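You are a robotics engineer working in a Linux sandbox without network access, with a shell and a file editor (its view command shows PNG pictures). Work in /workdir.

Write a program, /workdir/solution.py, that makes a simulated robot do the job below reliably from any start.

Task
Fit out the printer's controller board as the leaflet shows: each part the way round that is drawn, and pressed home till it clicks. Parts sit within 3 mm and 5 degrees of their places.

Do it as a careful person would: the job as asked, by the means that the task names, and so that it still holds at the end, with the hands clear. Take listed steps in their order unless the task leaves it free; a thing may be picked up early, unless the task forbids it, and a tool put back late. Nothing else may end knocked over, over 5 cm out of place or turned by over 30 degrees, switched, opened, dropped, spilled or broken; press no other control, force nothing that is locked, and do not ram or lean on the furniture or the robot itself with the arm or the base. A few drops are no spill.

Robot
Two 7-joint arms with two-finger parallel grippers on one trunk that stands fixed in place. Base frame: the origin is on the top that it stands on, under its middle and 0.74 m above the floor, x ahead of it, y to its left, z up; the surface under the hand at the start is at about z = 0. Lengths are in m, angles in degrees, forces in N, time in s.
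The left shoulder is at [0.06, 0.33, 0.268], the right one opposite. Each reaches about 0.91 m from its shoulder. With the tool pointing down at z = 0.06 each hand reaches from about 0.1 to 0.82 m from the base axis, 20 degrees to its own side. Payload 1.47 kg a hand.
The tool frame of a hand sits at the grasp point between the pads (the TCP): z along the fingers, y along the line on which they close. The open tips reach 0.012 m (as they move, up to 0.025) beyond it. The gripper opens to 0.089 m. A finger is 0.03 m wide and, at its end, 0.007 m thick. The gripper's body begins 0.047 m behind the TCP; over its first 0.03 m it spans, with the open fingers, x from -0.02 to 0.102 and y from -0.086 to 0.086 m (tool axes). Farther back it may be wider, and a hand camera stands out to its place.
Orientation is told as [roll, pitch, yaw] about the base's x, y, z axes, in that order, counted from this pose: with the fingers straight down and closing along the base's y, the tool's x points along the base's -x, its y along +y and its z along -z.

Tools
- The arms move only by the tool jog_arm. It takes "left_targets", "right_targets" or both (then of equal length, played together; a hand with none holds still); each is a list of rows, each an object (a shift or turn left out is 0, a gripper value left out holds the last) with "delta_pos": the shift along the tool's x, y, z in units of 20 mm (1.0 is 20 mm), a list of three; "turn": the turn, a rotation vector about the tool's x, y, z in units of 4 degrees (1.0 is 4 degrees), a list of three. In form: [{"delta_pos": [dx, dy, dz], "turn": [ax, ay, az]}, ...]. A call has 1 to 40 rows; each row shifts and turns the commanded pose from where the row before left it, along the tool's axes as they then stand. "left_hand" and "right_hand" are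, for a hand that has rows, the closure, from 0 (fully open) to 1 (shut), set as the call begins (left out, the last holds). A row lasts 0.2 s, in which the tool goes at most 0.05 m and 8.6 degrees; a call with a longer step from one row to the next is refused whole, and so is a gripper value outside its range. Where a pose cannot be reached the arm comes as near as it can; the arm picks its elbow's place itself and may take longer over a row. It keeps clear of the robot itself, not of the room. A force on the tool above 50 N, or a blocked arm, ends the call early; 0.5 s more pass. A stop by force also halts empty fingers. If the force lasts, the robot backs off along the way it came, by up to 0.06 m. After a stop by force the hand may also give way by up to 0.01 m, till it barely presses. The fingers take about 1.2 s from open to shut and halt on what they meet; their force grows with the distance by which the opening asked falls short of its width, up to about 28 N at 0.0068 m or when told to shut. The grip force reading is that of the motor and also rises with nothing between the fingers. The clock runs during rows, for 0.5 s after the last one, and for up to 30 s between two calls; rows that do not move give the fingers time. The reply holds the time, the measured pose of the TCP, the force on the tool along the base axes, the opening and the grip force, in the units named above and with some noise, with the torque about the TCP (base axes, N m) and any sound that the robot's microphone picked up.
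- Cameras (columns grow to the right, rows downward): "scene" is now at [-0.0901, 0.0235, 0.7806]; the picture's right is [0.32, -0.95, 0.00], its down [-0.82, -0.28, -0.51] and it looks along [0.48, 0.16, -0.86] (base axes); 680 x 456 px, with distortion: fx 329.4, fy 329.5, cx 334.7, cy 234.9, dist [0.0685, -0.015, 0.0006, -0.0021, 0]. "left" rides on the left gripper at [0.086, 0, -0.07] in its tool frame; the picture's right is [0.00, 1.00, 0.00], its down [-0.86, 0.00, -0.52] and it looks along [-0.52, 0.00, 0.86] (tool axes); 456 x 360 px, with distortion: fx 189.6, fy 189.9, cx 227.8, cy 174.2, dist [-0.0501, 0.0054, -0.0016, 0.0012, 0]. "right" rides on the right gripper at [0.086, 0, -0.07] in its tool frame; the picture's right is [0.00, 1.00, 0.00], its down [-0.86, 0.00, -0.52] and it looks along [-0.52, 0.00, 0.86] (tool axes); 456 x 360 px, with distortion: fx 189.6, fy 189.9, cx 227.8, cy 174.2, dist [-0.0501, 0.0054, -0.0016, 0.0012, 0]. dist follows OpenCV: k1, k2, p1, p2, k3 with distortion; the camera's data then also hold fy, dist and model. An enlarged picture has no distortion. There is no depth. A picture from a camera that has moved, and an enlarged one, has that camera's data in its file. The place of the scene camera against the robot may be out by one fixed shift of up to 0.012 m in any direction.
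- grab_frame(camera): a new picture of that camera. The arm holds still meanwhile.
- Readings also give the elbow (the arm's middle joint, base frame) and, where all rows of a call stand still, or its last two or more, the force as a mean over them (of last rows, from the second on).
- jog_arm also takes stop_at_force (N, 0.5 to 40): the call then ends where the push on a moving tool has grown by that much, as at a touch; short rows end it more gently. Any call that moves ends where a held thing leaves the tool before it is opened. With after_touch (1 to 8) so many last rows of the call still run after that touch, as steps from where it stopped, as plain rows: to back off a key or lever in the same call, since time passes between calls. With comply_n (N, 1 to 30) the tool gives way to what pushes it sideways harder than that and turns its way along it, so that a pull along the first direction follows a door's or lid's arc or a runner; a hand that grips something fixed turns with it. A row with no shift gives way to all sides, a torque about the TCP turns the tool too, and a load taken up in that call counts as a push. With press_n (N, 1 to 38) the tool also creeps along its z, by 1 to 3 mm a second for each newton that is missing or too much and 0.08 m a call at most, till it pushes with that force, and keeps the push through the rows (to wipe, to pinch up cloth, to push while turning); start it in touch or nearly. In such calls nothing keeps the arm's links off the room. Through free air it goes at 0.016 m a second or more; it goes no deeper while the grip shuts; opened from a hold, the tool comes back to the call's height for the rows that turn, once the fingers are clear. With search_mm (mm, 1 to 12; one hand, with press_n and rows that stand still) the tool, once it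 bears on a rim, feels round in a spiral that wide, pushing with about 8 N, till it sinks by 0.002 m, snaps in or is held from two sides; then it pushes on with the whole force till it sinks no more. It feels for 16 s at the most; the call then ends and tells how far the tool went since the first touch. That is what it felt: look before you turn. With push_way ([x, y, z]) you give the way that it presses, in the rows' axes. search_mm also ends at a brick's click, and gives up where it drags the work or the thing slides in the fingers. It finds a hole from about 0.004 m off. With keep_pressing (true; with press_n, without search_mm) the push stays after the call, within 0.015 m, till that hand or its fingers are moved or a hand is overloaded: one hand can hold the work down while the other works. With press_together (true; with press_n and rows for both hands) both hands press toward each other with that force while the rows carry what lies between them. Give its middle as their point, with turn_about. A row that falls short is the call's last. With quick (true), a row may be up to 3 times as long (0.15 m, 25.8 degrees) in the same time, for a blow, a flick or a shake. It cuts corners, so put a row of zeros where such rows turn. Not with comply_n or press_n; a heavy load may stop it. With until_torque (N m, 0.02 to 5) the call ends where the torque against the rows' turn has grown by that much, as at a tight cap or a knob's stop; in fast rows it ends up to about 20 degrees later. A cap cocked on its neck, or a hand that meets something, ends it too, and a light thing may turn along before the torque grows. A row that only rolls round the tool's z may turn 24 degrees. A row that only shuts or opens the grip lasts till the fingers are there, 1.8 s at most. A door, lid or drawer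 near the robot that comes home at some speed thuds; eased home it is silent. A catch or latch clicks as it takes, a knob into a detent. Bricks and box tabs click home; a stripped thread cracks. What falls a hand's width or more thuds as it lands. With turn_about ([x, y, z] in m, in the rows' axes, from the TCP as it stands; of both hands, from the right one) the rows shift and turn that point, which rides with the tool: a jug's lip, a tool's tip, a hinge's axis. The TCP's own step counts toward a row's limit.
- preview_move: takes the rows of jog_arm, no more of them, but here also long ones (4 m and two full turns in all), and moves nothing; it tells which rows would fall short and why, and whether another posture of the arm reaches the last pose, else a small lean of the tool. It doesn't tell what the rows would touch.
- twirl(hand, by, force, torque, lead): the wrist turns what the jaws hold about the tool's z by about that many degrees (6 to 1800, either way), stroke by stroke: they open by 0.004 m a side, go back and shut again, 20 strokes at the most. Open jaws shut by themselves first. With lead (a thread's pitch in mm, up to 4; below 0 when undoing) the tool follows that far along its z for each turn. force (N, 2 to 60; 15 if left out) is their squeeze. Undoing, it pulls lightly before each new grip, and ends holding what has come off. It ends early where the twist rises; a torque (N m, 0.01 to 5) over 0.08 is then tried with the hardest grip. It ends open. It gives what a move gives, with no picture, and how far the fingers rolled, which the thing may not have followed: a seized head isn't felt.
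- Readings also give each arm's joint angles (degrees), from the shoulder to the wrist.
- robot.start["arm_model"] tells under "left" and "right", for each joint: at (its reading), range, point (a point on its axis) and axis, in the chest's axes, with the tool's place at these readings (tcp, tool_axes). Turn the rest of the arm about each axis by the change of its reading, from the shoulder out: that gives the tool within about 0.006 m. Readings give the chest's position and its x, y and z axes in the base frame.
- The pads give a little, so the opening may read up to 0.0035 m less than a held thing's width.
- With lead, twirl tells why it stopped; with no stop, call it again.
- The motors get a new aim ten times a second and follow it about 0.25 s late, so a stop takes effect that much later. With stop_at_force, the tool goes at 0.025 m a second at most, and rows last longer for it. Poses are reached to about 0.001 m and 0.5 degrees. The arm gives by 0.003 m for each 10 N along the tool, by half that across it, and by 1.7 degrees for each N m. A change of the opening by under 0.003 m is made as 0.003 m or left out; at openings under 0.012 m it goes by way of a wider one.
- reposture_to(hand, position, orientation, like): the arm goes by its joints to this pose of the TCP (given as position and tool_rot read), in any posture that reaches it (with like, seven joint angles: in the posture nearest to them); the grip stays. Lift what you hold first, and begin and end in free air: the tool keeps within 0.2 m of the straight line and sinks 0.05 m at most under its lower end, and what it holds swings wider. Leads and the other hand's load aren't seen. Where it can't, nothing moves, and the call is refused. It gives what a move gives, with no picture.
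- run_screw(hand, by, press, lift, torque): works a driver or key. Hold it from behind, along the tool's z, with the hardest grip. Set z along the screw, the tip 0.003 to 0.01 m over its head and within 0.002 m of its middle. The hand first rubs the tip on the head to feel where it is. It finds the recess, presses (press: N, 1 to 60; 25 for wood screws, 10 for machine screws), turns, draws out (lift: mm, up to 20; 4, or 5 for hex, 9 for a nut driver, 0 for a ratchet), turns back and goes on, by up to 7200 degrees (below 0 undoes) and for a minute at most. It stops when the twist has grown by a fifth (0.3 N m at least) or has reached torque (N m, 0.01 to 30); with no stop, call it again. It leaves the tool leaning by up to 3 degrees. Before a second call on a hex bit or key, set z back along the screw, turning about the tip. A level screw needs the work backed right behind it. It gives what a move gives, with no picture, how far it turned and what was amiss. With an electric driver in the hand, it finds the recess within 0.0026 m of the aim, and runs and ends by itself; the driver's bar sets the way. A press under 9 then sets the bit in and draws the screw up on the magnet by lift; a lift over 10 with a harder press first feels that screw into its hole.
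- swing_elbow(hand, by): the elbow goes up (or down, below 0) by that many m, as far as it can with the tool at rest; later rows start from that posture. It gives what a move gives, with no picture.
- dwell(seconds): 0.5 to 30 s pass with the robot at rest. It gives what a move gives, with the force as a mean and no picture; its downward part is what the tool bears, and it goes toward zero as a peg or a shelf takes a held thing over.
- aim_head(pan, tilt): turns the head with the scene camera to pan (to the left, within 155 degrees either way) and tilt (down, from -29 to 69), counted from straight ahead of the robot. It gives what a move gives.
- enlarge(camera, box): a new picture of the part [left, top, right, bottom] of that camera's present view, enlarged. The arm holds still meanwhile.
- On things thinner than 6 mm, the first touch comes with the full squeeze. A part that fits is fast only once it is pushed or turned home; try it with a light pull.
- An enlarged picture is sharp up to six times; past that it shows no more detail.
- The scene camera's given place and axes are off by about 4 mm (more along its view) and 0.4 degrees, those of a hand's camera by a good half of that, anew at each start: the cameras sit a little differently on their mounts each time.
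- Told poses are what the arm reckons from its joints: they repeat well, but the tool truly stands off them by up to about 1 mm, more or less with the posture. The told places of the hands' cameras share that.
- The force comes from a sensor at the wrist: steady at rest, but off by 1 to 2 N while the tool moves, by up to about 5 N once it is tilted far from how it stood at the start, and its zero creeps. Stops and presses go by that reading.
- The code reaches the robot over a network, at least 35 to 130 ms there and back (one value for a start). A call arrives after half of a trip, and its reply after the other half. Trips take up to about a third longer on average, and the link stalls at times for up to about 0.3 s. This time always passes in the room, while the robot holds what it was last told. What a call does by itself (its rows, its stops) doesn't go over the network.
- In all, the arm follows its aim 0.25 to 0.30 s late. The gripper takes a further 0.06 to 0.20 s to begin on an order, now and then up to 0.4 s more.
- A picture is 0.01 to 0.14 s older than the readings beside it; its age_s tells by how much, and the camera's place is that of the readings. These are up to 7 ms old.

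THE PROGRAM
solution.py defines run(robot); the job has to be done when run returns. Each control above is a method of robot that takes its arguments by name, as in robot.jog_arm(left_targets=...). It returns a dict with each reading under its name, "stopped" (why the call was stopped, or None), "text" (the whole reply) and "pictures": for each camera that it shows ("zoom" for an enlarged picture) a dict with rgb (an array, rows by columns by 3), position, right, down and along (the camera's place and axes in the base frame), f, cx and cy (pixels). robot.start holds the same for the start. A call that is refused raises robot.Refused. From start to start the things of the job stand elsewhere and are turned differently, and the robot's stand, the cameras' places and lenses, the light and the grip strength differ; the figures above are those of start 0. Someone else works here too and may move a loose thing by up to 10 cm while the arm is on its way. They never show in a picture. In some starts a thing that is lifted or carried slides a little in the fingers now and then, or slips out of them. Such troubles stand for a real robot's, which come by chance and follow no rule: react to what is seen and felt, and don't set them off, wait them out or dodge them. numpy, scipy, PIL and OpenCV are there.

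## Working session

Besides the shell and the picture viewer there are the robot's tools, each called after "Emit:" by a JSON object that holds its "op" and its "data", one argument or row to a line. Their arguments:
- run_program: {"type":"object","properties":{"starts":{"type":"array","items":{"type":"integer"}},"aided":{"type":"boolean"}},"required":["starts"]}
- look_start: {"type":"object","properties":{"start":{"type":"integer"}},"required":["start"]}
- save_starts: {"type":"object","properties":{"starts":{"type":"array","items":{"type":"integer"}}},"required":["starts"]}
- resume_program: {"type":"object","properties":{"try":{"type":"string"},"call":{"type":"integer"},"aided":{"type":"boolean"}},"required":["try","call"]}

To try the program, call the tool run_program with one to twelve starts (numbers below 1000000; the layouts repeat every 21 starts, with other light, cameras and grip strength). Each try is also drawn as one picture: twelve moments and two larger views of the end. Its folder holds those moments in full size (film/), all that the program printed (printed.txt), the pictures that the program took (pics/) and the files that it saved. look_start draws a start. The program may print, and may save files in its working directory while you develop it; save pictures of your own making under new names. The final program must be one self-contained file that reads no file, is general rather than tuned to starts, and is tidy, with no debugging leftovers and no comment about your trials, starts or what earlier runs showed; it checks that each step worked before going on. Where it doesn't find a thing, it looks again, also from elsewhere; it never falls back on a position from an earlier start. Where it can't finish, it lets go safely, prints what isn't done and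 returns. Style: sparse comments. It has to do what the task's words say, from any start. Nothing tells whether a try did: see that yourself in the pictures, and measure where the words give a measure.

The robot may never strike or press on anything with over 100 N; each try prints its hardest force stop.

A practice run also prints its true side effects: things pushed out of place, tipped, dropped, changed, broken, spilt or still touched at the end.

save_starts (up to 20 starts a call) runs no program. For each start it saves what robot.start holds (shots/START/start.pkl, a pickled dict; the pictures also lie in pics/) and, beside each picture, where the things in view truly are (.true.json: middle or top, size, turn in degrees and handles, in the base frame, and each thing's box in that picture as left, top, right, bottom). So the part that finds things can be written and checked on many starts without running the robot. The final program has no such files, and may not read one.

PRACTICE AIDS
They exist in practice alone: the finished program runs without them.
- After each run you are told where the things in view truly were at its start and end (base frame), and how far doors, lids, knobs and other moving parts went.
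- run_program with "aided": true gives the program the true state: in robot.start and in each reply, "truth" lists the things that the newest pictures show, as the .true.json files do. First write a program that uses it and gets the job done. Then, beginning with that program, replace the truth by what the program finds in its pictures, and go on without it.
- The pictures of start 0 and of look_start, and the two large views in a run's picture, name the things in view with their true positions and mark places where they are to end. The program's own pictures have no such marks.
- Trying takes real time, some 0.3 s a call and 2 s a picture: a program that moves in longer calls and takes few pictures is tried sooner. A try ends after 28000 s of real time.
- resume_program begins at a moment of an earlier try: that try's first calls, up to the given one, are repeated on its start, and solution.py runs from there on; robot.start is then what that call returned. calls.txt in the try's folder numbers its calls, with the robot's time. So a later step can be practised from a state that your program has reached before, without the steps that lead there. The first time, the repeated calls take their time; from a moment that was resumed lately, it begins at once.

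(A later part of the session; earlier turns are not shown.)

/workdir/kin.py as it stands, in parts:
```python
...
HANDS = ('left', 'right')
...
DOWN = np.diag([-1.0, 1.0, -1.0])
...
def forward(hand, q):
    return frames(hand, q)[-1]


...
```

View /tmp/a.png

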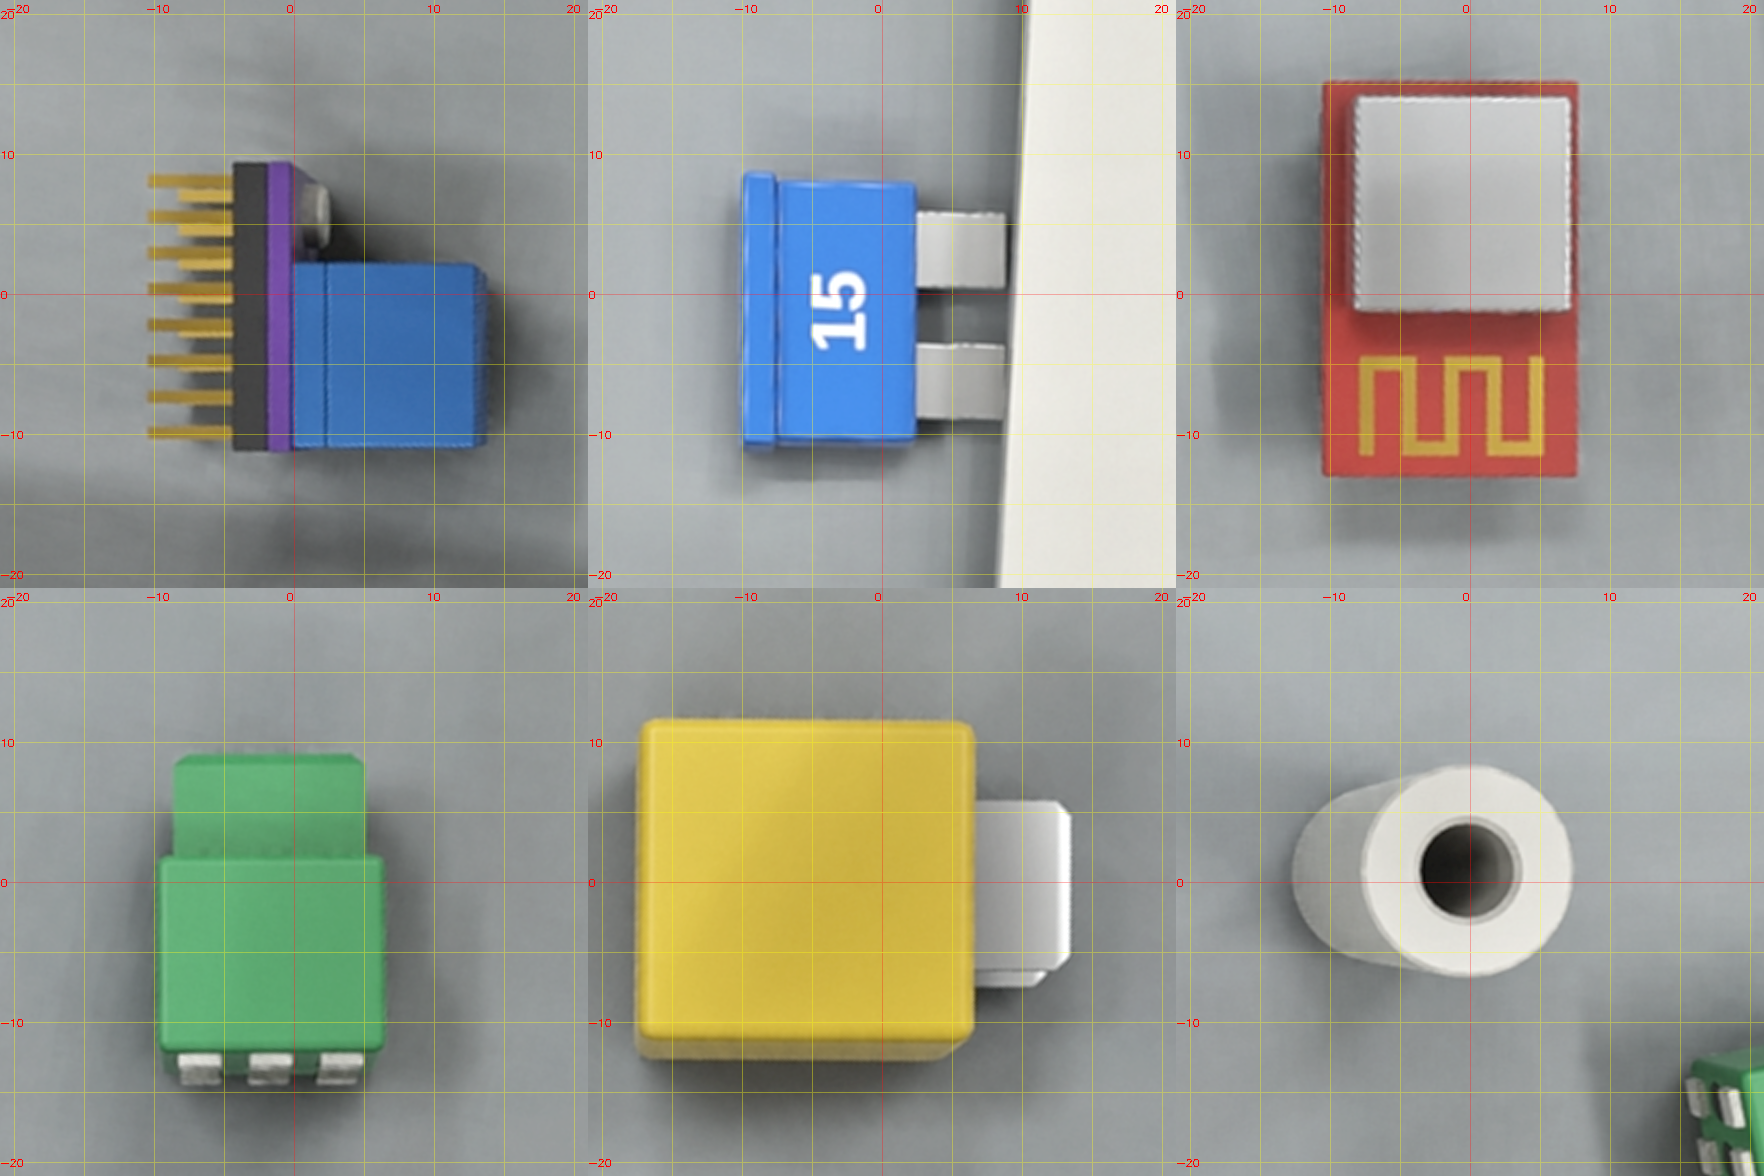

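```bash
cd /workdir; cat kin.py > solution.py; cat >> solution.py <<'E'
import pickle, time
def run(robot):
    def goq(h, q):
        T = forward(h, q)
        return robot.reposture_to(hand=h, position=T[:3, 3].tolist(), orientation=Rotation.from_matrix(T[:3, :3] @ DOWN).as_euler('xyz', degrees=True).tolist(), like=list(map(float, q)))
    s = robot.start
    r = robot.jog_arm(**{h + '_targets': [{'delta_pos': [0, 0, -(0.40 - s[h + '_position'][2]) / 0.02 / 4]}] * 4 for h in HANDS})
    for h in HANDS:
        q = np.array([20, -12, 0, 40, 0, 150, 0.]); q[6] = np.clip(r[h + '_joint angles'][6], -140, 140)
        r = goq(h, q)
        if r['stopped']: print(r['stopped'])
    r = robot.aim_head(pan=10, tilt=56)
    out = [robot.grab_frame(camera='scene')]
    for y in (90, 200, 310):
        for x in (90, 255, 420):
            out.append(robot.enlarge(camera='scene', box=[x, y - 10, x + 183, y + 113]))
    for h in HANDS:
        out.append(robot.grab_frame(camera=h))
    pickle.dump(out, open('o.pkl', 'wb'))
E
```

```text
(no output)
```

Emit:
{"op": "run_program", "data": {
  "starts": [0,1,2,4,6,9,11,12,13,14,18,19],
  "aided": true
}}

```text
start 0: the program ran to its end; ended at 9 s after 16 calls; force stops 0; side effects: none; picture: runs/012_start0/film.png
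truly, at the start (base frame, m): controller board middle [0.267, 0.364, 0.044], turned 119.0 degrees; pillar middle [0.205, 0.255, 0.018], turned 119.0 degrees; pillar middle [0.1, 0.194, 0.018], turned -23.0 degrees; yellow relay middle [0.115, 0.062, 0.008], turned 46.0 degrees; motor driver middle [0.423, 0.111, 0.008], turned -46.0 degrees; motor driver middle [0.668, 0.531, 0.008], turned 116.0 degrees; wide terminal middle [0.55, 0.245, 0.007], turned 76.0 degrees; motor driver middle [0.51, 0.301, 0.008], turned -135.0 degrees; motor driver middle [0.272, 0.165, 0.008], turned 120.0 degrees; blue fuse middle [0.066, 0.138, 0.002], turned -71.0 degrees; blue fuse middle [0.335, 0.175, 0.002], turned -95.0 degrees; radio module middle [0.209, 0.097, 0.008], turned 172.0 degrees; motor driver middle [0.621, 0.572, 0.008], turned 163.0 degrees; narrow terminal middle [0.186, 0.138, 0.007], turned -130.0 degrees; narrow terminal middle [0.35, -0.053, 0.007], turned 72.0 degrees; memory card middle [0.235, -0.023, 0.02], turned -146.0 degrees
truly, at the end (base frame, m): controller board middle [0.267, 0.364, 0.044], turned 119.0 degrees; pillar middle [0.205, 0.255, 0.018], turned 119.0 degrees; pillar middle [0.1, 0.194, 0.018], turned -23.0 degrees; yellow relay middle [0.115, 0.062, 0.008], turned 46.0 degrees; motor driver middle [0.423, 0.111, 0.008], turned -46.0 degrees; motor driver middle [0.668, 0.531, 0.008], turned 116.0 degrees; wide terminal middle [0.55, 0.245, 0.007], turned 76.0 degrees; motor driver middle [0.51, 0.301, 0.008], turned -135.0 degrees; motor driver middle [0.272, 0.165, 0.008], turned 120.0 degrees; blue fuse middle [0.066, 0.138, 0.002], turned -71.0 degrees; blue fuse middle [0.335, 0.175, 0.002], turned -95.0 degrees; radio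 module middle [0.209, 0.097, 0.008], turned 172.0 degrees; motor driver middle [0.621, 0.572, 0.008], turned 163.0 degrees; narrow terminal middle [0.186, 0.138, 0.007], turned -130.0 degrees; narrow terminal middle [0.35, -0.053, 0.007], turned 72.0 degrees; memory card middle [0.235, -0.023, 0.02], turned -146.0 degrees

start 1: the program ran to its end; ended at 8 s after 16 calls; force stops 0; side effects: none; picture: runs/012_start1/film.png
truly, at the start (base frame, m): controller board middle [0.525, 0.075, 0.044], turned -84.0 degrees; pillar middle [0.29, 0.07, 0.018], turned -55.0 degrees; pillar middle [0.319, -0.168, 0.018], turned -101.0 degrees; yellow relay middle [0.215, 0.13, 0.008], turned -57.0 degrees; motor driver middle [0.539, -0.073, 0.008], turned -165.0 degrees; motor driver middle [0.819, 0.092, 0.008], turned 101.0 degrees; wide terminal middle [0.755, 0.035, 0.007], turned 94.0 degrees; motor driver middle [0.645, 0.098, 0.008], turned -139.0 degrees; motor driver middle [0.642, -0.117, 0.008], turned -71.0 degrees; blue fuse middle [0.451, 0.285, 0.002], turned -13.0 degrees; blue fuse middle [0.391, 0.002, 0.002], turned -87.0 degrees; radio module middle [0.403, 0.105, 0.008], turned -8.0 degrees; motor driver middle [0.722, -0.075, 0.008], turned -166.0 degrees; narrow terminal middle [0.329, 0.048, 0.007], turned -79.0 degrees; narrow terminal middle [0.2, -0.001, 0.007], turned 149.0 degrees; memory card middle [0.304, -0.029, 0.02], turned 180.0 degrees
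truly, at the end (base frame, m): controller board middle [0.525, 0.075, 0.044], turned -84.0 degrees; pillar middle [0.29, 0.07, 0.018], turned -55.0 degrees; pillar middle [0.319, -0.168, 0.018], turned -101.0 degrees; yellow relay middle [0.215, 0.13, 0.008], turned -57.0 degrees; motor driver middle [0.539, -0.073, 0.008], turned -165.0 degrees; motor driver middle [0.819, 0.092, 0.008], turned 101.0 degrees; wide terminal middle [0.755, 0.035, 0.007], turned 94.0 degrees; motor driver middle [0.645, 0.098, 0.008], turned -139.0 degrees; motor driver middle [0.642, -0.117, 0.008], turned -71.0 degrees; blue fuse middle [0.451, 0.285, 0.002], turned -13.0 degrees; blue fuse middle [0.391, 0.002, 0.002], turned -87.0 degrees; radio module middle [0.403, 0.105, 0.008], turned -8.0 degrees; motor driver middle [0.722, -0.075, 0.008], turned -166.0 degrees; narrow terminal middle [0.329, 0.048, 0.007], turned -79.0 degrees; narrow terminal middle [0.2, -0.001, 0.007], turned 149.0 degrees; memory card middle [0.304, -0.029, 0.02], turned 180.0 degrees

start 2: the program ran to its end; ended at 8 s after 16 calls; force stops 0; side effects: none; picture: runs/012_start2/film.png
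truly, at the start (base frame, m): controller board middle [0.565, 0.089, 0.044], turned 93.0 degrees; pillar middle [0.461, -0.129, 0.018], turned 48.0 degrees; pillar middle [0.675, 0.041, 0.018], turned -54.0 degrees; yellow relay middle [0.415, 0.085, 0.008], turned -89.0 degrees; motor driver middle [0.719, 0.114, 0.008], turned 41.0 degrees; motor driver middle [0.74, -0.069, 0.008], turned 54.0 degrees; wide terminal middle [0.693, -0.006, 0.007], turned -136.0 degrees; motor driver middle [0.53, -0.058, 0.008], turned -168.0 degrees; motor driver middle [0.682, -0.129, 0.008], turned 14.0 degrees; blue fuse middle [0.241, 0.172, 0.002], turned -6.0 degrees; blue fuse middle [0.609, -0.122, 0.002], turned 17.0 degrees; radio module middle [0.43, 0.031, 0.008], turned 127.0 degrees; motor driver middle [0.682, 0.223, 0.008], turned 159.0 degrees; narrow terminal middle [0.327, -0.1, 0.007], turned 24.0 degrees; narrow terminal middle [0.485, -0.07, 0.007], turned 21.0 degrees; memory card middle [0.265, -0.007, 0.02], turned 179.0 degrees
truly, at the end (base frame, m): controller board middle [0.565, 0.089, 0.044], turned 93.0 degrees; pillar middle [0.461, -0.129, 0.018], turned 48.0 degrees; pillar middle [0.675, 0.041, 0.018], turned -54.0 degrees; yellow relay middle [0.415, 0.085, 0.008], turned -89.0 degrees; motor driver middle [0.719, 0.114, 0.008], turned 41.0 degrees; motor driver middle [0.74, -0.069, 0.008], turned 54.0 degrees; wide terminal middle [0.693, -0.006, 0.007], turned -136.0 degrees; motor driver middle [0.53, -0.058, 0.008], turned -168.0 degrees; motor driver middle [0.682, -0.129, 0.008], turned 14.0 degrees; blue fuse middle [0.241, 0.172, 0.002], turned -6.0 degrees; blue fuse middle [0.609, -0.122, 0.002], turned 17.0 degrees; radio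 module middle [0.43, 0.031, 0.008], turned 127.0 degrees; motor driver middle [0.682, 0.223, 0.008], turned 159.0 degrees; narrow terminal middle [0.327, -0.1, 0.007], turned 24.0 degrees; narrow terminal middle [0.485, -0.07, 0.007], turned 21.0 degrees; memory card middle [0.265, -0.007, 0.02], turned 179.0 degrees

start 4: the program ran to its end; ended at 9 s after 16 calls; force stops 0; side effects: none; picture: runs/012_start4/film.png
truly, at the start (base frame, m): controller board middle [0.408, 0.215, 0.044], turned -25.0 degrees; pillar middle [0.275, 0.076, 0.018], turned -83.0 degrees; pillar middle [0.344, 0.385, 0.018], turned 166.0 degrees; yellow relay middle [0.314, -0.096, 0.008], turned -50.0 degrees; motor driver middle [0.544, 0.369, 0.008], turned 127.0 degrees; motor driver middle [0.447, 0.589, 0.008], turned -27.0 degrees; wide terminal middle [0.507, 0.408, 0.007], turned -145.0 degrees; motor driver middle [0.404, 0.028, 0.008], turned -74.0 degrees; motor driver middle [0.605, 0.432, 0.008], turned -43.0 degrees; blue fuse middle [0.227, 0.196, 0.002], turned -78.0 degrees; blue fuse middle [0.415, -0.058, 0.002], turned -8.0 degrees; radio module middle [0.293, 0.338, 0.008], turned -12.0 degrees; motor driver middle [0.504, 0.467, 0.008], turned -143.0 degrees; narrow terminal middle [0.142, 0.056, 0.007], turned 117.0 degrees; narrow terminal middle [0.242, 0.281, 0.007], turned -33.0 degrees; memory card middle [0.248, -0.048, 0.02], turned -135.0 degrees
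truly, at the end (base frame, m): controller board middle [0.408, 0.215, 0.044], turned -25.0 degrees; pillar middle [0.275, 0.076, 0.018], turned -83.0 degrees; pillar middle [0.344, 0.385, 0.018], turned 166.0 degrees; yellow relay middle [0.314, -0.096, 0.008], turned -50.0 degrees; motor driver middle [0.544, 0.369, 0.008], turned 127.0 degrees; motor driver middle [0.447, 0.589, 0.008], turned -27.0 degrees; wide terminal middle [0.507, 0.408, 0.007], turned -145.0 degrees; motor driver middle [0.404, 0.028, 0.008], turned -74.0 degrees; motor driver middle [0.605, 0.432, 0.008], turned -43.0 degrees; blue fuse middle [0.227, 0.196, 0.002], turned -78.0 degrees; blue fuse middle [0.415, -0.058, 0.002], turned -8.0 degrees; radio module middle [0.293, 0.338, 0.008], turned -12.0 degrees; motor driver middle [0.504, 0.467, 0.008], turned -143.0 degrees; narrow terminal middle [0.142, 0.056, 0.007], turned 117.0 degrees; narrow terminal middle [0.242, 0.281, 0.007], turned -33.0 degrees; memory card middle [0.248, -0.048, 0.02], turned -135.0 degrees

start 6: the program ran to its end; ended at 8 s after 16 calls; force stops 0; side effects: none; picture: runs/012_start6/film.png
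truly, at the start (base frame, m): controller board middle [0.358, -0.14, 0.044], turned -177.0 degrees; pillar middle [0.465, -0.31, 0.018], turned -95.0 degrees; pillar middle [0.143, -0.22, 0.018], turned 173.0 degrees; yellow relay middle [0.423, -0.256, 0.008], turned 132.0 degrees; motor driver middle [0.193, 0.102, 0.008], turned 56.0 degrees; motor driver middle [0.077, 0.051, 0.008], turned -85.0 degrees; wide terminal middle [0.371, 0.089, 0.007], turned -171.0 degrees; motor driver middle [0.113, -0.004, 0.008], turned 67.0 degrees; motor driver middle [0.166, 0.163, 0.008], turned -146.0 degrees; blue fuse middle [0.218, -0.301, 0.002], turned 109.0 degrees; blue fuse middle [0.265, -0.27, 0.002], turned 111.0 degrees; radio module middle [0.209, -0.131, 0.008], turned 166.0 degrees; motor driver middle [0.205, 0.296, 0.008], turned 132.0 degrees; narrow terminal middle [0.217, -0.007, 0.007], turned 123.0 degrees; narrow terminal middle [0.05, -0.211, 0.007], turned 124.0 degrees; memory card middle [0.358, -0.378, 0.02], turned -86.0 degrees
truly, at the end (base frame, m): controller board middle [0.358, -0.14, 0.044], turned -177.0 degrees; pillar middle [0.465, -0.31, 0.018], turned -95.0 degrees; pillar middle [0.143, -0.22, 0.018], turned 173.0 degrees; yellow relay middle [0.423, -0.256, 0.008], turned 132.0 degrees; motor driver middle [0.193, 0.102, 0.008], turned 56.0 degrees; motor driver middle [0.077, 0.051, 0.008], turned -85.0 degrees; wide terminal middle [0.371, 0.089, 0.007], turned -171.0 degrees; motor driver middle [0.113, -0.004, 0.008], turned 67.0 degrees; motor driver middle [0.166, 0.163, 0.008], turned -146.0 degrees; blue fuse middle [0.218, -0.301, 0.002], turned 109.0 degrees; blue fuse middle [0.265, -0.27, 0.002], turned 111.0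 degrees; radio module middle [0.209, -0.131, 0.008], turned 166.0 degrees; motor driver middle [0.205, 0.296, 0.008], turned 132.0 degrees; narrow terminal middle [0.217, -0.007, 0.007], turned 123.0 degrees; narrow terminal middle [0.05, -0.211, 0.007], turned 124.0 degrees; memory card middle [0.358, -0.378, 0.02], turned -86.0 degrees

start 9: the program ran to its end; ended at 9 s after 16 calls; force stops 0; side effects: none; picture: runs/012_start9/film.png
truly, at the start (base frame, m): controller board middle [0.171, -0.131, 0.044], turned 170.0 degrees; pillar middle [0.148, -0.43, 0.018], turned -33.0 degrees; pillar middle [0.369, -0.105, 0.018], turned 129.0 degrees; yellow relay middle [0.26, -0.315, 0.008], turned 59.0 degrees; motor driver middle [0.175, 0.195, 0.008], turned -142.0 degrees; motor driver middle [0.407, 0.003, 0.008], turned -63.0 degrees; wide terminal middle [0.238, 0.134, 0.007], turned -58.0 degrees; motor driver middle [0.226, 0.086, 0.008], turned 109.0 degrees; motor driver middle [0.229, -0.002, 0.008], turned 87.0 degrees; blue fuse middle [0.177, -0.279, 0.002], turned -8.0 degrees; blue fuse middle [0.344, -0.253, 0.002], turned 103.0 degrees; radio module middle [0.39, -0.329, 0.008], turned 13.0 degrees; motor driver middle [0.139, 0.075, 0.008], turned -34.0 degrees; narrow terminal middle [0.011, -0.231, 0.007], turned -9.0 degrees; narrow terminal middle [0.352, -0.163, 0.007], turned -174.0 degrees; memory card middle [0.322, -0.443, 0.02], turned -93.0 degrees
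truly, at the end (base frame, m): controller board middle [0.171, -0.131, 0.044], turned 170.0 degrees; pillar middle [0.148, -0.43, 0.018], turned -33.0 degrees; pillar middle [0.369, -0.105, 0.018], turned 129.0 degrees; yellow relay middle [0.26, -0.315, 0.008], turned 59.0 degrees; motor driver middle [0.175, 0.195, 0.008], turned -142.0 degrees; motor driver middle [0.407, 0.003, 0.008], turned -63.0 degrees; wide terminal middle [0.238, 0.134, 0.007], turned -58.0 degrees; motor driver middle [0.226, 0.086, 0.008], turned 109.0 degrees; motor driver middle [0.229, -0.002, 0.008], turned 87.0 degrees; blue fuse middle [0.177, -0.279, 0.002], turned -8.0 degrees; blue fuse middle [0.344, -0.253, 0.002], turned 103.0 degrees; radio module middle [0.39, -0.329, 0.008], turned 13.0 degrees; motor driver middle [0.139, 0.075, 0.008], turned -34.0 degrees; narrow terminal middle [0.011, -0.231, 0.007], turned -9.0 degrees; narrow terminal middle [0.352, -0.163, 0.007], turned -174.0 degrees; memory card middle [0.322, -0.443, 0.02], turned -93.0 degrees

start 11: the program ran to its end; ended at 7 s after 16 calls; force stops 0; side effects: none; picture: runs/012_start11/film.png
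truly, at the start (base frame, m): controller board middle [0.362, 0.458, 0.044], turned 135.0 degrees; pillar middle [0.18, 0.132, 0.018], turned 167.0 degrees; pillar middle [0.329, 0.264, 0.018], turned -101.0 degrees; yellow relay middle [0.108, 0.197, 0.008], turned -177.0 degrees; motor driver middle [0.445, 0.525, 0.008], turned -85.0 degrees; motor driver middle [0.482, 0.372, 0.008], turned -17.0 degrees; wide terminal middle [0.604, 0.41, 0.007], turned 180.0 degrees; motor driver middle [0.545, 0.292, 0.008], turned 55.0 degrees; motor driver middle [0.316, 0.22, 0.008], turned -6.0 degrees; blue fuse middle [0.265, 0.274, 0.002], turned 176.0 degrees; blue fuse middle [0.232, 0.338, 0.002], turned -125.0 degrees; radio module middle [0.246, 0.191, 0.008], turned 21.0 degrees; motor driver middle [0.533, 0.405, 0.008], turned 148.0 degrees; narrow terminal middle [0.423, 0.308, 0.007], turned 99.0 degrees; narrow terminal middle [0.212, -0.036, 0.007], turned 132.0 degrees; memory card middle [0.26, 0.078, 0.02], turned -131.0 degrees
truly, at the end (base frame, m): controller board middle [0.362, 0.458, 0.044], turned 135.0 degrees; pillar middle [0.18, 0.132, 0.018], turned 167.0 degrees; pillar middle [0.329, 0.264, 0.018], turned -101.0 degrees; yellow relay middle [0.108, 0.197, 0.008], turned -177.0 degrees; motor driver middle [0.445, 0.525, 0.008], turned -85.0 degrees; motor driver middle [0.482, 0.372, 0.008], turned -17.0 degrees; wide terminal middle [0.604, 0.41, 0.007], turned 180.0 degrees; motor driver middle [0.545, 0.292, 0.008], turned 55.0 degrees; motor driver middle [0.316, 0.22, 0.008], turned -6.0 degrees; blue fuse middle [0.265, 0.274, 0.002], turned 176.0 degrees; blue fuse middle [0.232, 0.338, 0.002], turned -125.0 degrees; radio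 module middle [0.246, 0.191, 0.008], turned 21.0 degrees; motor driver middle [0.533, 0.405, 0.008], turned 148.0 degrees; narrow terminal middle [0.423, 0.308, 0.007], turned 99.0 degrees; narrow terminal middle [0.212, -0.036, 0.007], turned 132.0 degrees; memory card middle [0.26, 0.078, 0.02], turned -131.0 degrees

start 12: the program ran to its end; ended at 9 s after 16 calls; force stops 0; side effects: none; picture: runs/012_start12/film.png
truly, at the start (base frame, m): controller board middle [0.464, 0.572, 0.044], turned 114.0 degrees; pillar middle [0.217, 0.028, 0.018], turned -94.0 degrees; pillar middle [0.389, 0.255, 0.018], turned 99.0 degrees; yellow relay middle [0.146, 0.128, 0.008], turned -40.0 degrees; motor driver middle [0.535, 0.204, 0.008], turned -13.0 degrees; motor driver middle [0.452, 0.325, 0.008], turned 129.0 degrees; wide terminal middle [0.624, 0.507, 0.007], turned -139.0 degrees; motor driver middle [0.478, 0.155, 0.008], turned 53.0 degrees; motor driver middle [0.32, 0.371, 0.008], turned -157.0 degrees; blue fuse middle [0.499, 0.31, 0.002], turned 110.0 degrees; blue fuse middle [0.238, -0.071, 0.002], turned 166.0 degrees; radio module middle [0.248, 0.33, 0.008], turned -17.0 degrees; motor driver middle [0.4, 0.349, 0.008], turned -10.0 degrees; narrow terminal middle [0.207, -0.046, 0.007], turned -133.0 degrees; narrow terminal middle [0.306, -0.056, 0.007], turned 141.0 degrees; memory card middle [0.315, 0.067, 0.02], turned -146.0 degrees
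truly, at the end (base frame, m): controller board middle [0.464, 0.572, 0.044], turned 114.0 degrees; pillar middle [0.217, 0.028, 0.018], turned -94.0 degrees; pillar middle [0.389, 0.255, 0.018], turned 99.0 degrees; yellow relay middle [0.146, 0.128, 0.008], turned -40.0 degrees; motor driver middle [0.535, 0.204, 0.008], turned -13.0 degrees; motor driver middle [0.452, 0.325, 0.008], turned 129.0 degrees; wide terminal middle [0.624, 0.507, 0.007], turned -139.0 degrees; motor driver middle [0.478, 0.155, 0.008], turned 53.0 degrees; motor driver middle [0.32, 0.371, 0.008], turned -157.0 degrees; blue fuse middle [0.499, 0.31, 0.002], turned 110.0 degrees; blue fuse middle [0.238, -0.071, 0.002], turned 166.0 degrees; radio module middle [0.248, 0.33, 0.008], turned -17.0 degrees; motor driver middle [0.4, 0.349, 0.008], turned -10.0 degrees; narrow terminal middle [0.207, -0.046, 0.007], turned -133.0 degrees; narrow terminal middle [0.306, -0.056, 0.007], turned 141.0 degrees; memory card middle [0.315, 0.067, 0.02], turned -146.0 degrees

start 13: the program ran to its end; ended at 8 s after 16 calls; force stops 0; side effects: none; picture: runs/012_start13/film.png
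truly, at the start (base frame, m): controller board middle [0.351, 0.411, 0.044], turned 2.0 degrees; pillar middle [0.235, 0.239, 0.018], turned -109.0 degrees; pillar middle [0.195, 0.026, 0.018], turned -43.0 degrees; yellow relay middle [0.387, 0.166, 0.008], turned 98.0 degrees; motor driver middle [0.488, 0.243, 0.008], turned -46.0 degrees; motor driver middle [0.529, 0.316, 0.008], turned -6.0 degrees; wide terminal middle [0.493, 0.512, 0.007], turned 138.0 degrees; motor driver middle [0.655, 0.563, 0.008], turned -89.0 degrees; motor driver middle [0.39, 0.238, 0.008], turned 39.0 degrees; blue fuse middle [0.157, 0.102, 0.002], turned 93.0 degrees; blue fuse middle [0.24, 0.301, 0.002], turned -38.0 degrees; radio module middle [0.328, 0.21, 0.008], turned 167.0 degrees; motor driver middle [0.612, 0.472, 0.008], turned -179.0 degrees; narrow terminal middle [0.277, 0.141, 0.007], turned -121.0 degrees; narrow terminal middle [0.545, 0.219, 0.007], turned 162.0 degrees; memory card middle [0.289, 0.022, 0.02], turned -127.0 degrees
truly, at the end (base frame, m): controller board middle [0.351, 0.411, 0.044], turned 2.0 degrees; pillar middle [0.235, 0.239, 0.018], turned -109.0 degrees; pillar middle [0.195, 0.026, 0.018], turned -43.0 degrees; yellow relay middle [0.387, 0.166, 0.008], turned 98.0 degrees; motor driver middle [0.488, 0.243, 0.008], turned -46.0 degrees; motor driver middle [0.529, 0.316, 0.008], turned -6.0 degrees; wide terminal middle [0.493, 0.512, 0.007], turned 138.0 degrees; motor driver middle [0.655, 0.563, 0.008], turned -89.0 degrees; motor driver middle [0.39, 0.238, 0.008], turned 39.0 degrees; blue fuse middle [0.157, 0.102, 0.002], turned 93.0 degrees; blue fuse middle [0.24, 0.301, 0.002], turned -38.0 degrees; radio module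 middle [0.328, 0.21, 0.008], turned 167.0 degrees; motor driver middle [0.612, 0.472, 0.008], turned -179.0 degrees; narrow terminal middle [0.277, 0.141, 0.007], turned -121.0 degrees; narrow terminal middle [0.545, 0.219, 0.007], turned 162.0 degrees; memory card middle [0.289, 0.022, 0.02], turned -127.0 degrees

start 14: the program ran to its end; ended at 10 s after 16 calls; force stops 0; side effects: none; picture: runs/012_start14/film.png
truly, at the start (base frame, m): controller board middle [0.278, 0.19, 0.044], turned -135.0 degrees; pillar middle [0.074, 0.045, 0.018], turned 156.0 degrees; pillar middle [-0.007, 0.1, 0.018], turned 136.0 degrees; yellow relay middle [0.106, 0.1, 0.008], turned 115.0 degrees; motor driver middle [0.316, 0.377, 0.008], turned 86.0 degrees; motor driver middle [0.497, 0.423, 0.008], turned -14.0 degrees; wide terminal middle [0.413, 0.159, 0.007], turned -103.0 degrees; motor driver middle [0.381, 0.3, 0.008], turned -30.0 degrees; motor driver middle [0.51, 0.342, 0.008], turned 109.0 degrees; blue fuse middle [0.501, 0.152, 0.002], turned -126.0 degrees; blue fuse middle [0.275, 0.047, 0.002], turned 168.0 degrees; radio module middle [0.268, -0.067, 0.008], turned -105.0 degrees; motor driver middle [0.233, 0.344, 0.008], turned 134.0 degrees; narrow terminal middle [0.164, -0.174, 0.007], turned 57.0 degrees; narrow terminal middle [0.326, -0.029, 0.007], turned -172.0 degrees; memory card middle [0.135, -0.016, 0.02], turned -132.0 degrees
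truly, at the end (base frame, m): controller board middle [0.278, 0.19, 0.044], turned -135.0 degrees; pillar middle [0.074, 0.045, 0.018], turned 156.0 degrees; pillar middle [-0.007, 0.1, 0.018], turned 136.0 degrees; yellow relay middle [0.106, 0.1, 0.008], turned 115.0 degrees; motor driver middle [0.316, 0.377, 0.008], turned 86.0 degrees; motor driver middle [0.497, 0.423, 0.008], turned -14.0 degrees; wide terminal middle [0.413, 0.159, 0.007], turned -103.0 degrees; motor driver middle [0.381, 0.3, 0.008], turned -30.0 degrees; motor driver middle [0.51, 0.342, 0.008], turned 109.0 degrees; blue fuse middle [0.501, 0.152, 0.002], turned -126.0 degrees; blue fuse middle [0.275, 0.047, 0.002], turned 168.0 degrees; radio module middle [0.268, -0.067, 0.008], turned -105.0 degrees; motor driver middle [0.233, 0.344, 0.008], turned 134.0 degrees; narrow terminal middle [0.164, -0.174, 0.007], turned 57.0 degrees; narrow terminal middle [0.326, -0.029, 0.007], turned -172.0 degrees; memory card middle [0.135, -0.016, 0.02], turned -132.0 degrees

start 18: the program ran to its end; ended at 10 s after 16 calls; force stops 0; side effects: none; picture: runs/012_start18/film.png
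truly, at the start (base frame, m): controller board middle [0.335, 0.347, 0.044], turned 126.0 degrees; pillar middle [0.186, 0.187, 0.018], turned -91.0 degrees; pillar middle [0.096, 0.189, 0.018], turned 69.0 degrees; yellow relay middle [0.415, 0.093, 0.008], turned -38.0 degrees; motor driver middle [0.363, 0.508, 0.008], turned -111.0 degrees; motor driver middle [0.731, 0.408, 0.008], turned 165.0 degrees; wide terminal middle [0.509, 0.386, 0.007], turned -69.0 degrees; motor driver middle [0.387, 0.178, 0.008], turned 123.0 degrees; motor driver middle [0.491, 0.48, 0.008], turned 163.0 degrees; blue fuse middle [0.275, -0.077, 0.002], turned 98.0 degrees; blue fuse middle [0.213, 0.08, 0.002], turned 10.0 degrees; radio module middle [0.445, 0.177, 0.008], turned -128.0 degrees; motor driver middle [0.178, 0.279, 0.008], turned 168.0 degrees; narrow terminal middle [0.265, -0.149, 0.007], turned 36.0 degrees; narrow terminal middle [0.059, -0.044, 0.007], turned 118.0 degrees; memory card middle [0.232, -0.016, 0.02], turned -135.0 degrees
truly, at the end (base frame, m): controller board middle [0.335, 0.347, 0.044], turned 126.0 degrees; pillar middle [0.186, 0.187, 0.018], turned -91.0 degrees; pillar middle [0.096, 0.189, 0.018], turned 69.0 degrees; yellow relay middle [0.415, 0.093, 0.008], turned -38.0 degrees; motor driver middle [0.363, 0.508, 0.008], turned -111.0 degrees; motor driver middle [0.731, 0.408, 0.008], turned 165.0 degrees; wide terminal middle [0.509, 0.386, 0.007], turned -69.0 degrees; motor driver middle [0.387, 0.178, 0.008], turned 123.0 degrees; motor driver middle [0.491, 0.48, 0.008], turned 163.0 degrees; blue fuse middle [0.275, -0.077, 0.002], turned 98.0 degrees; blue fuse middle [0.213, 0.08, 0.002], turned 10.0 degrees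; radio module middle [0.445, 0.177, 0.008], turned -128.0 degrees; motor driver middle [0.178, 0.279, 0.008], turned 168.0 degrees; narrow terminal middle [0.265, -0.149, 0.007], turned 36.0 degrees; narrow terminal middle [0.059, -0.044, 0.007], turned 118.0 degrees; memory card middle [0.232, -0.016, 0.02], turned -135.0 degrees

start 19: the program ran to its end; ended at 10 s after 16 calls; force stops 0; side effects: none; picture: runs/012_start19/film.png
truly, at the start (base frame, m): controller board middle [0.402, 0.296, 0.044], turned -135.0 degrees; pillar middle [0.216, 0.165, 0.018], turned -7.0 degrees; pillar middle [0.483, 0.206, 0.018], turned -165.0 degrees; yellow relay middle [0.218, 0.268, 0.008], turned -43.0 degrees; motor driver middle [0.773, 0.389, 0.008], turned 9.0 degrees; motor driver middle [0.281, 0.344, 0.008], turned 143.0 degrees; wide terminal middle [0.58, 0.234, 0.007], turned -48.0 degrees; motor driver middle [0.562, 0.422, 0.008], turned 165.0 degrees; motor driver middle [0.303, 0.473, 0.008], turned -141.0 degrees; blue fuse middle [0.339, -0.042, 0.002], turned -2.0 degrees; blue fuse middle [0.16, 0.013, 0.002], turned -169.0 degrees; radio module middle [0.279, 0.14, 0.008], turned 109.0 degrees; motor driver middle [0.616, 0.43, 0.008], turned 148.0 degrees; narrow terminal middle [0.183, 0.09, 0.007], turned -148.0 degrees; narrow terminal middle [0.29, -0.067, 0.007], turned 141.0 degrees; memory card middle [0.323, -0.004, 0.02], turned -136.0 degrees
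truly, at the end (base frame, m): controller board middle [0.402, 0.296, 0.044], turned -135.0 degrees; pillar middle [0.216, 0.165, 0.018], turned -7.0 degrees; pillar middle [0.483, 0.206, 0.018], turned -165.0 degrees; yellow relay middle [0.218, 0.268, 0.008], turned -43.0 degrees; motor driver middle [0.773, 0.389, 0.008], turned 9.0 degrees; motor driver middle [0.281, 0.344, 0.008], turned 143.0 degrees; wide terminal middle [0.58, 0.234, 0.007], turned -48.0 degrees; motor driver middle [0.562, 0.422, 0.008], turned 165.0 degrees; motor driver middle [0.303, 0.473, 0.008], turned -141.0 degrees; blue fuse middle [0.339, -0.042, 0.002], turned -2.0 degrees; blue fuse middle [0.16, 0.013, 0.002], turned -169.0 degrees; radio module middle [0.279, 0.14, 0.008], turned 109.0 degrees; motor driver middle [0.616, 0.43, 0.008], turned 148.0 degrees; narrow terminal middle [0.183, 0.09, 0.007], turned -148.0 degrees; narrow terminal middle [0.29, -0.067, 0.007], turned 141.0 degrees; memory card middle [0.323, -0.004, 0.02], turned -136.0 degrees
```

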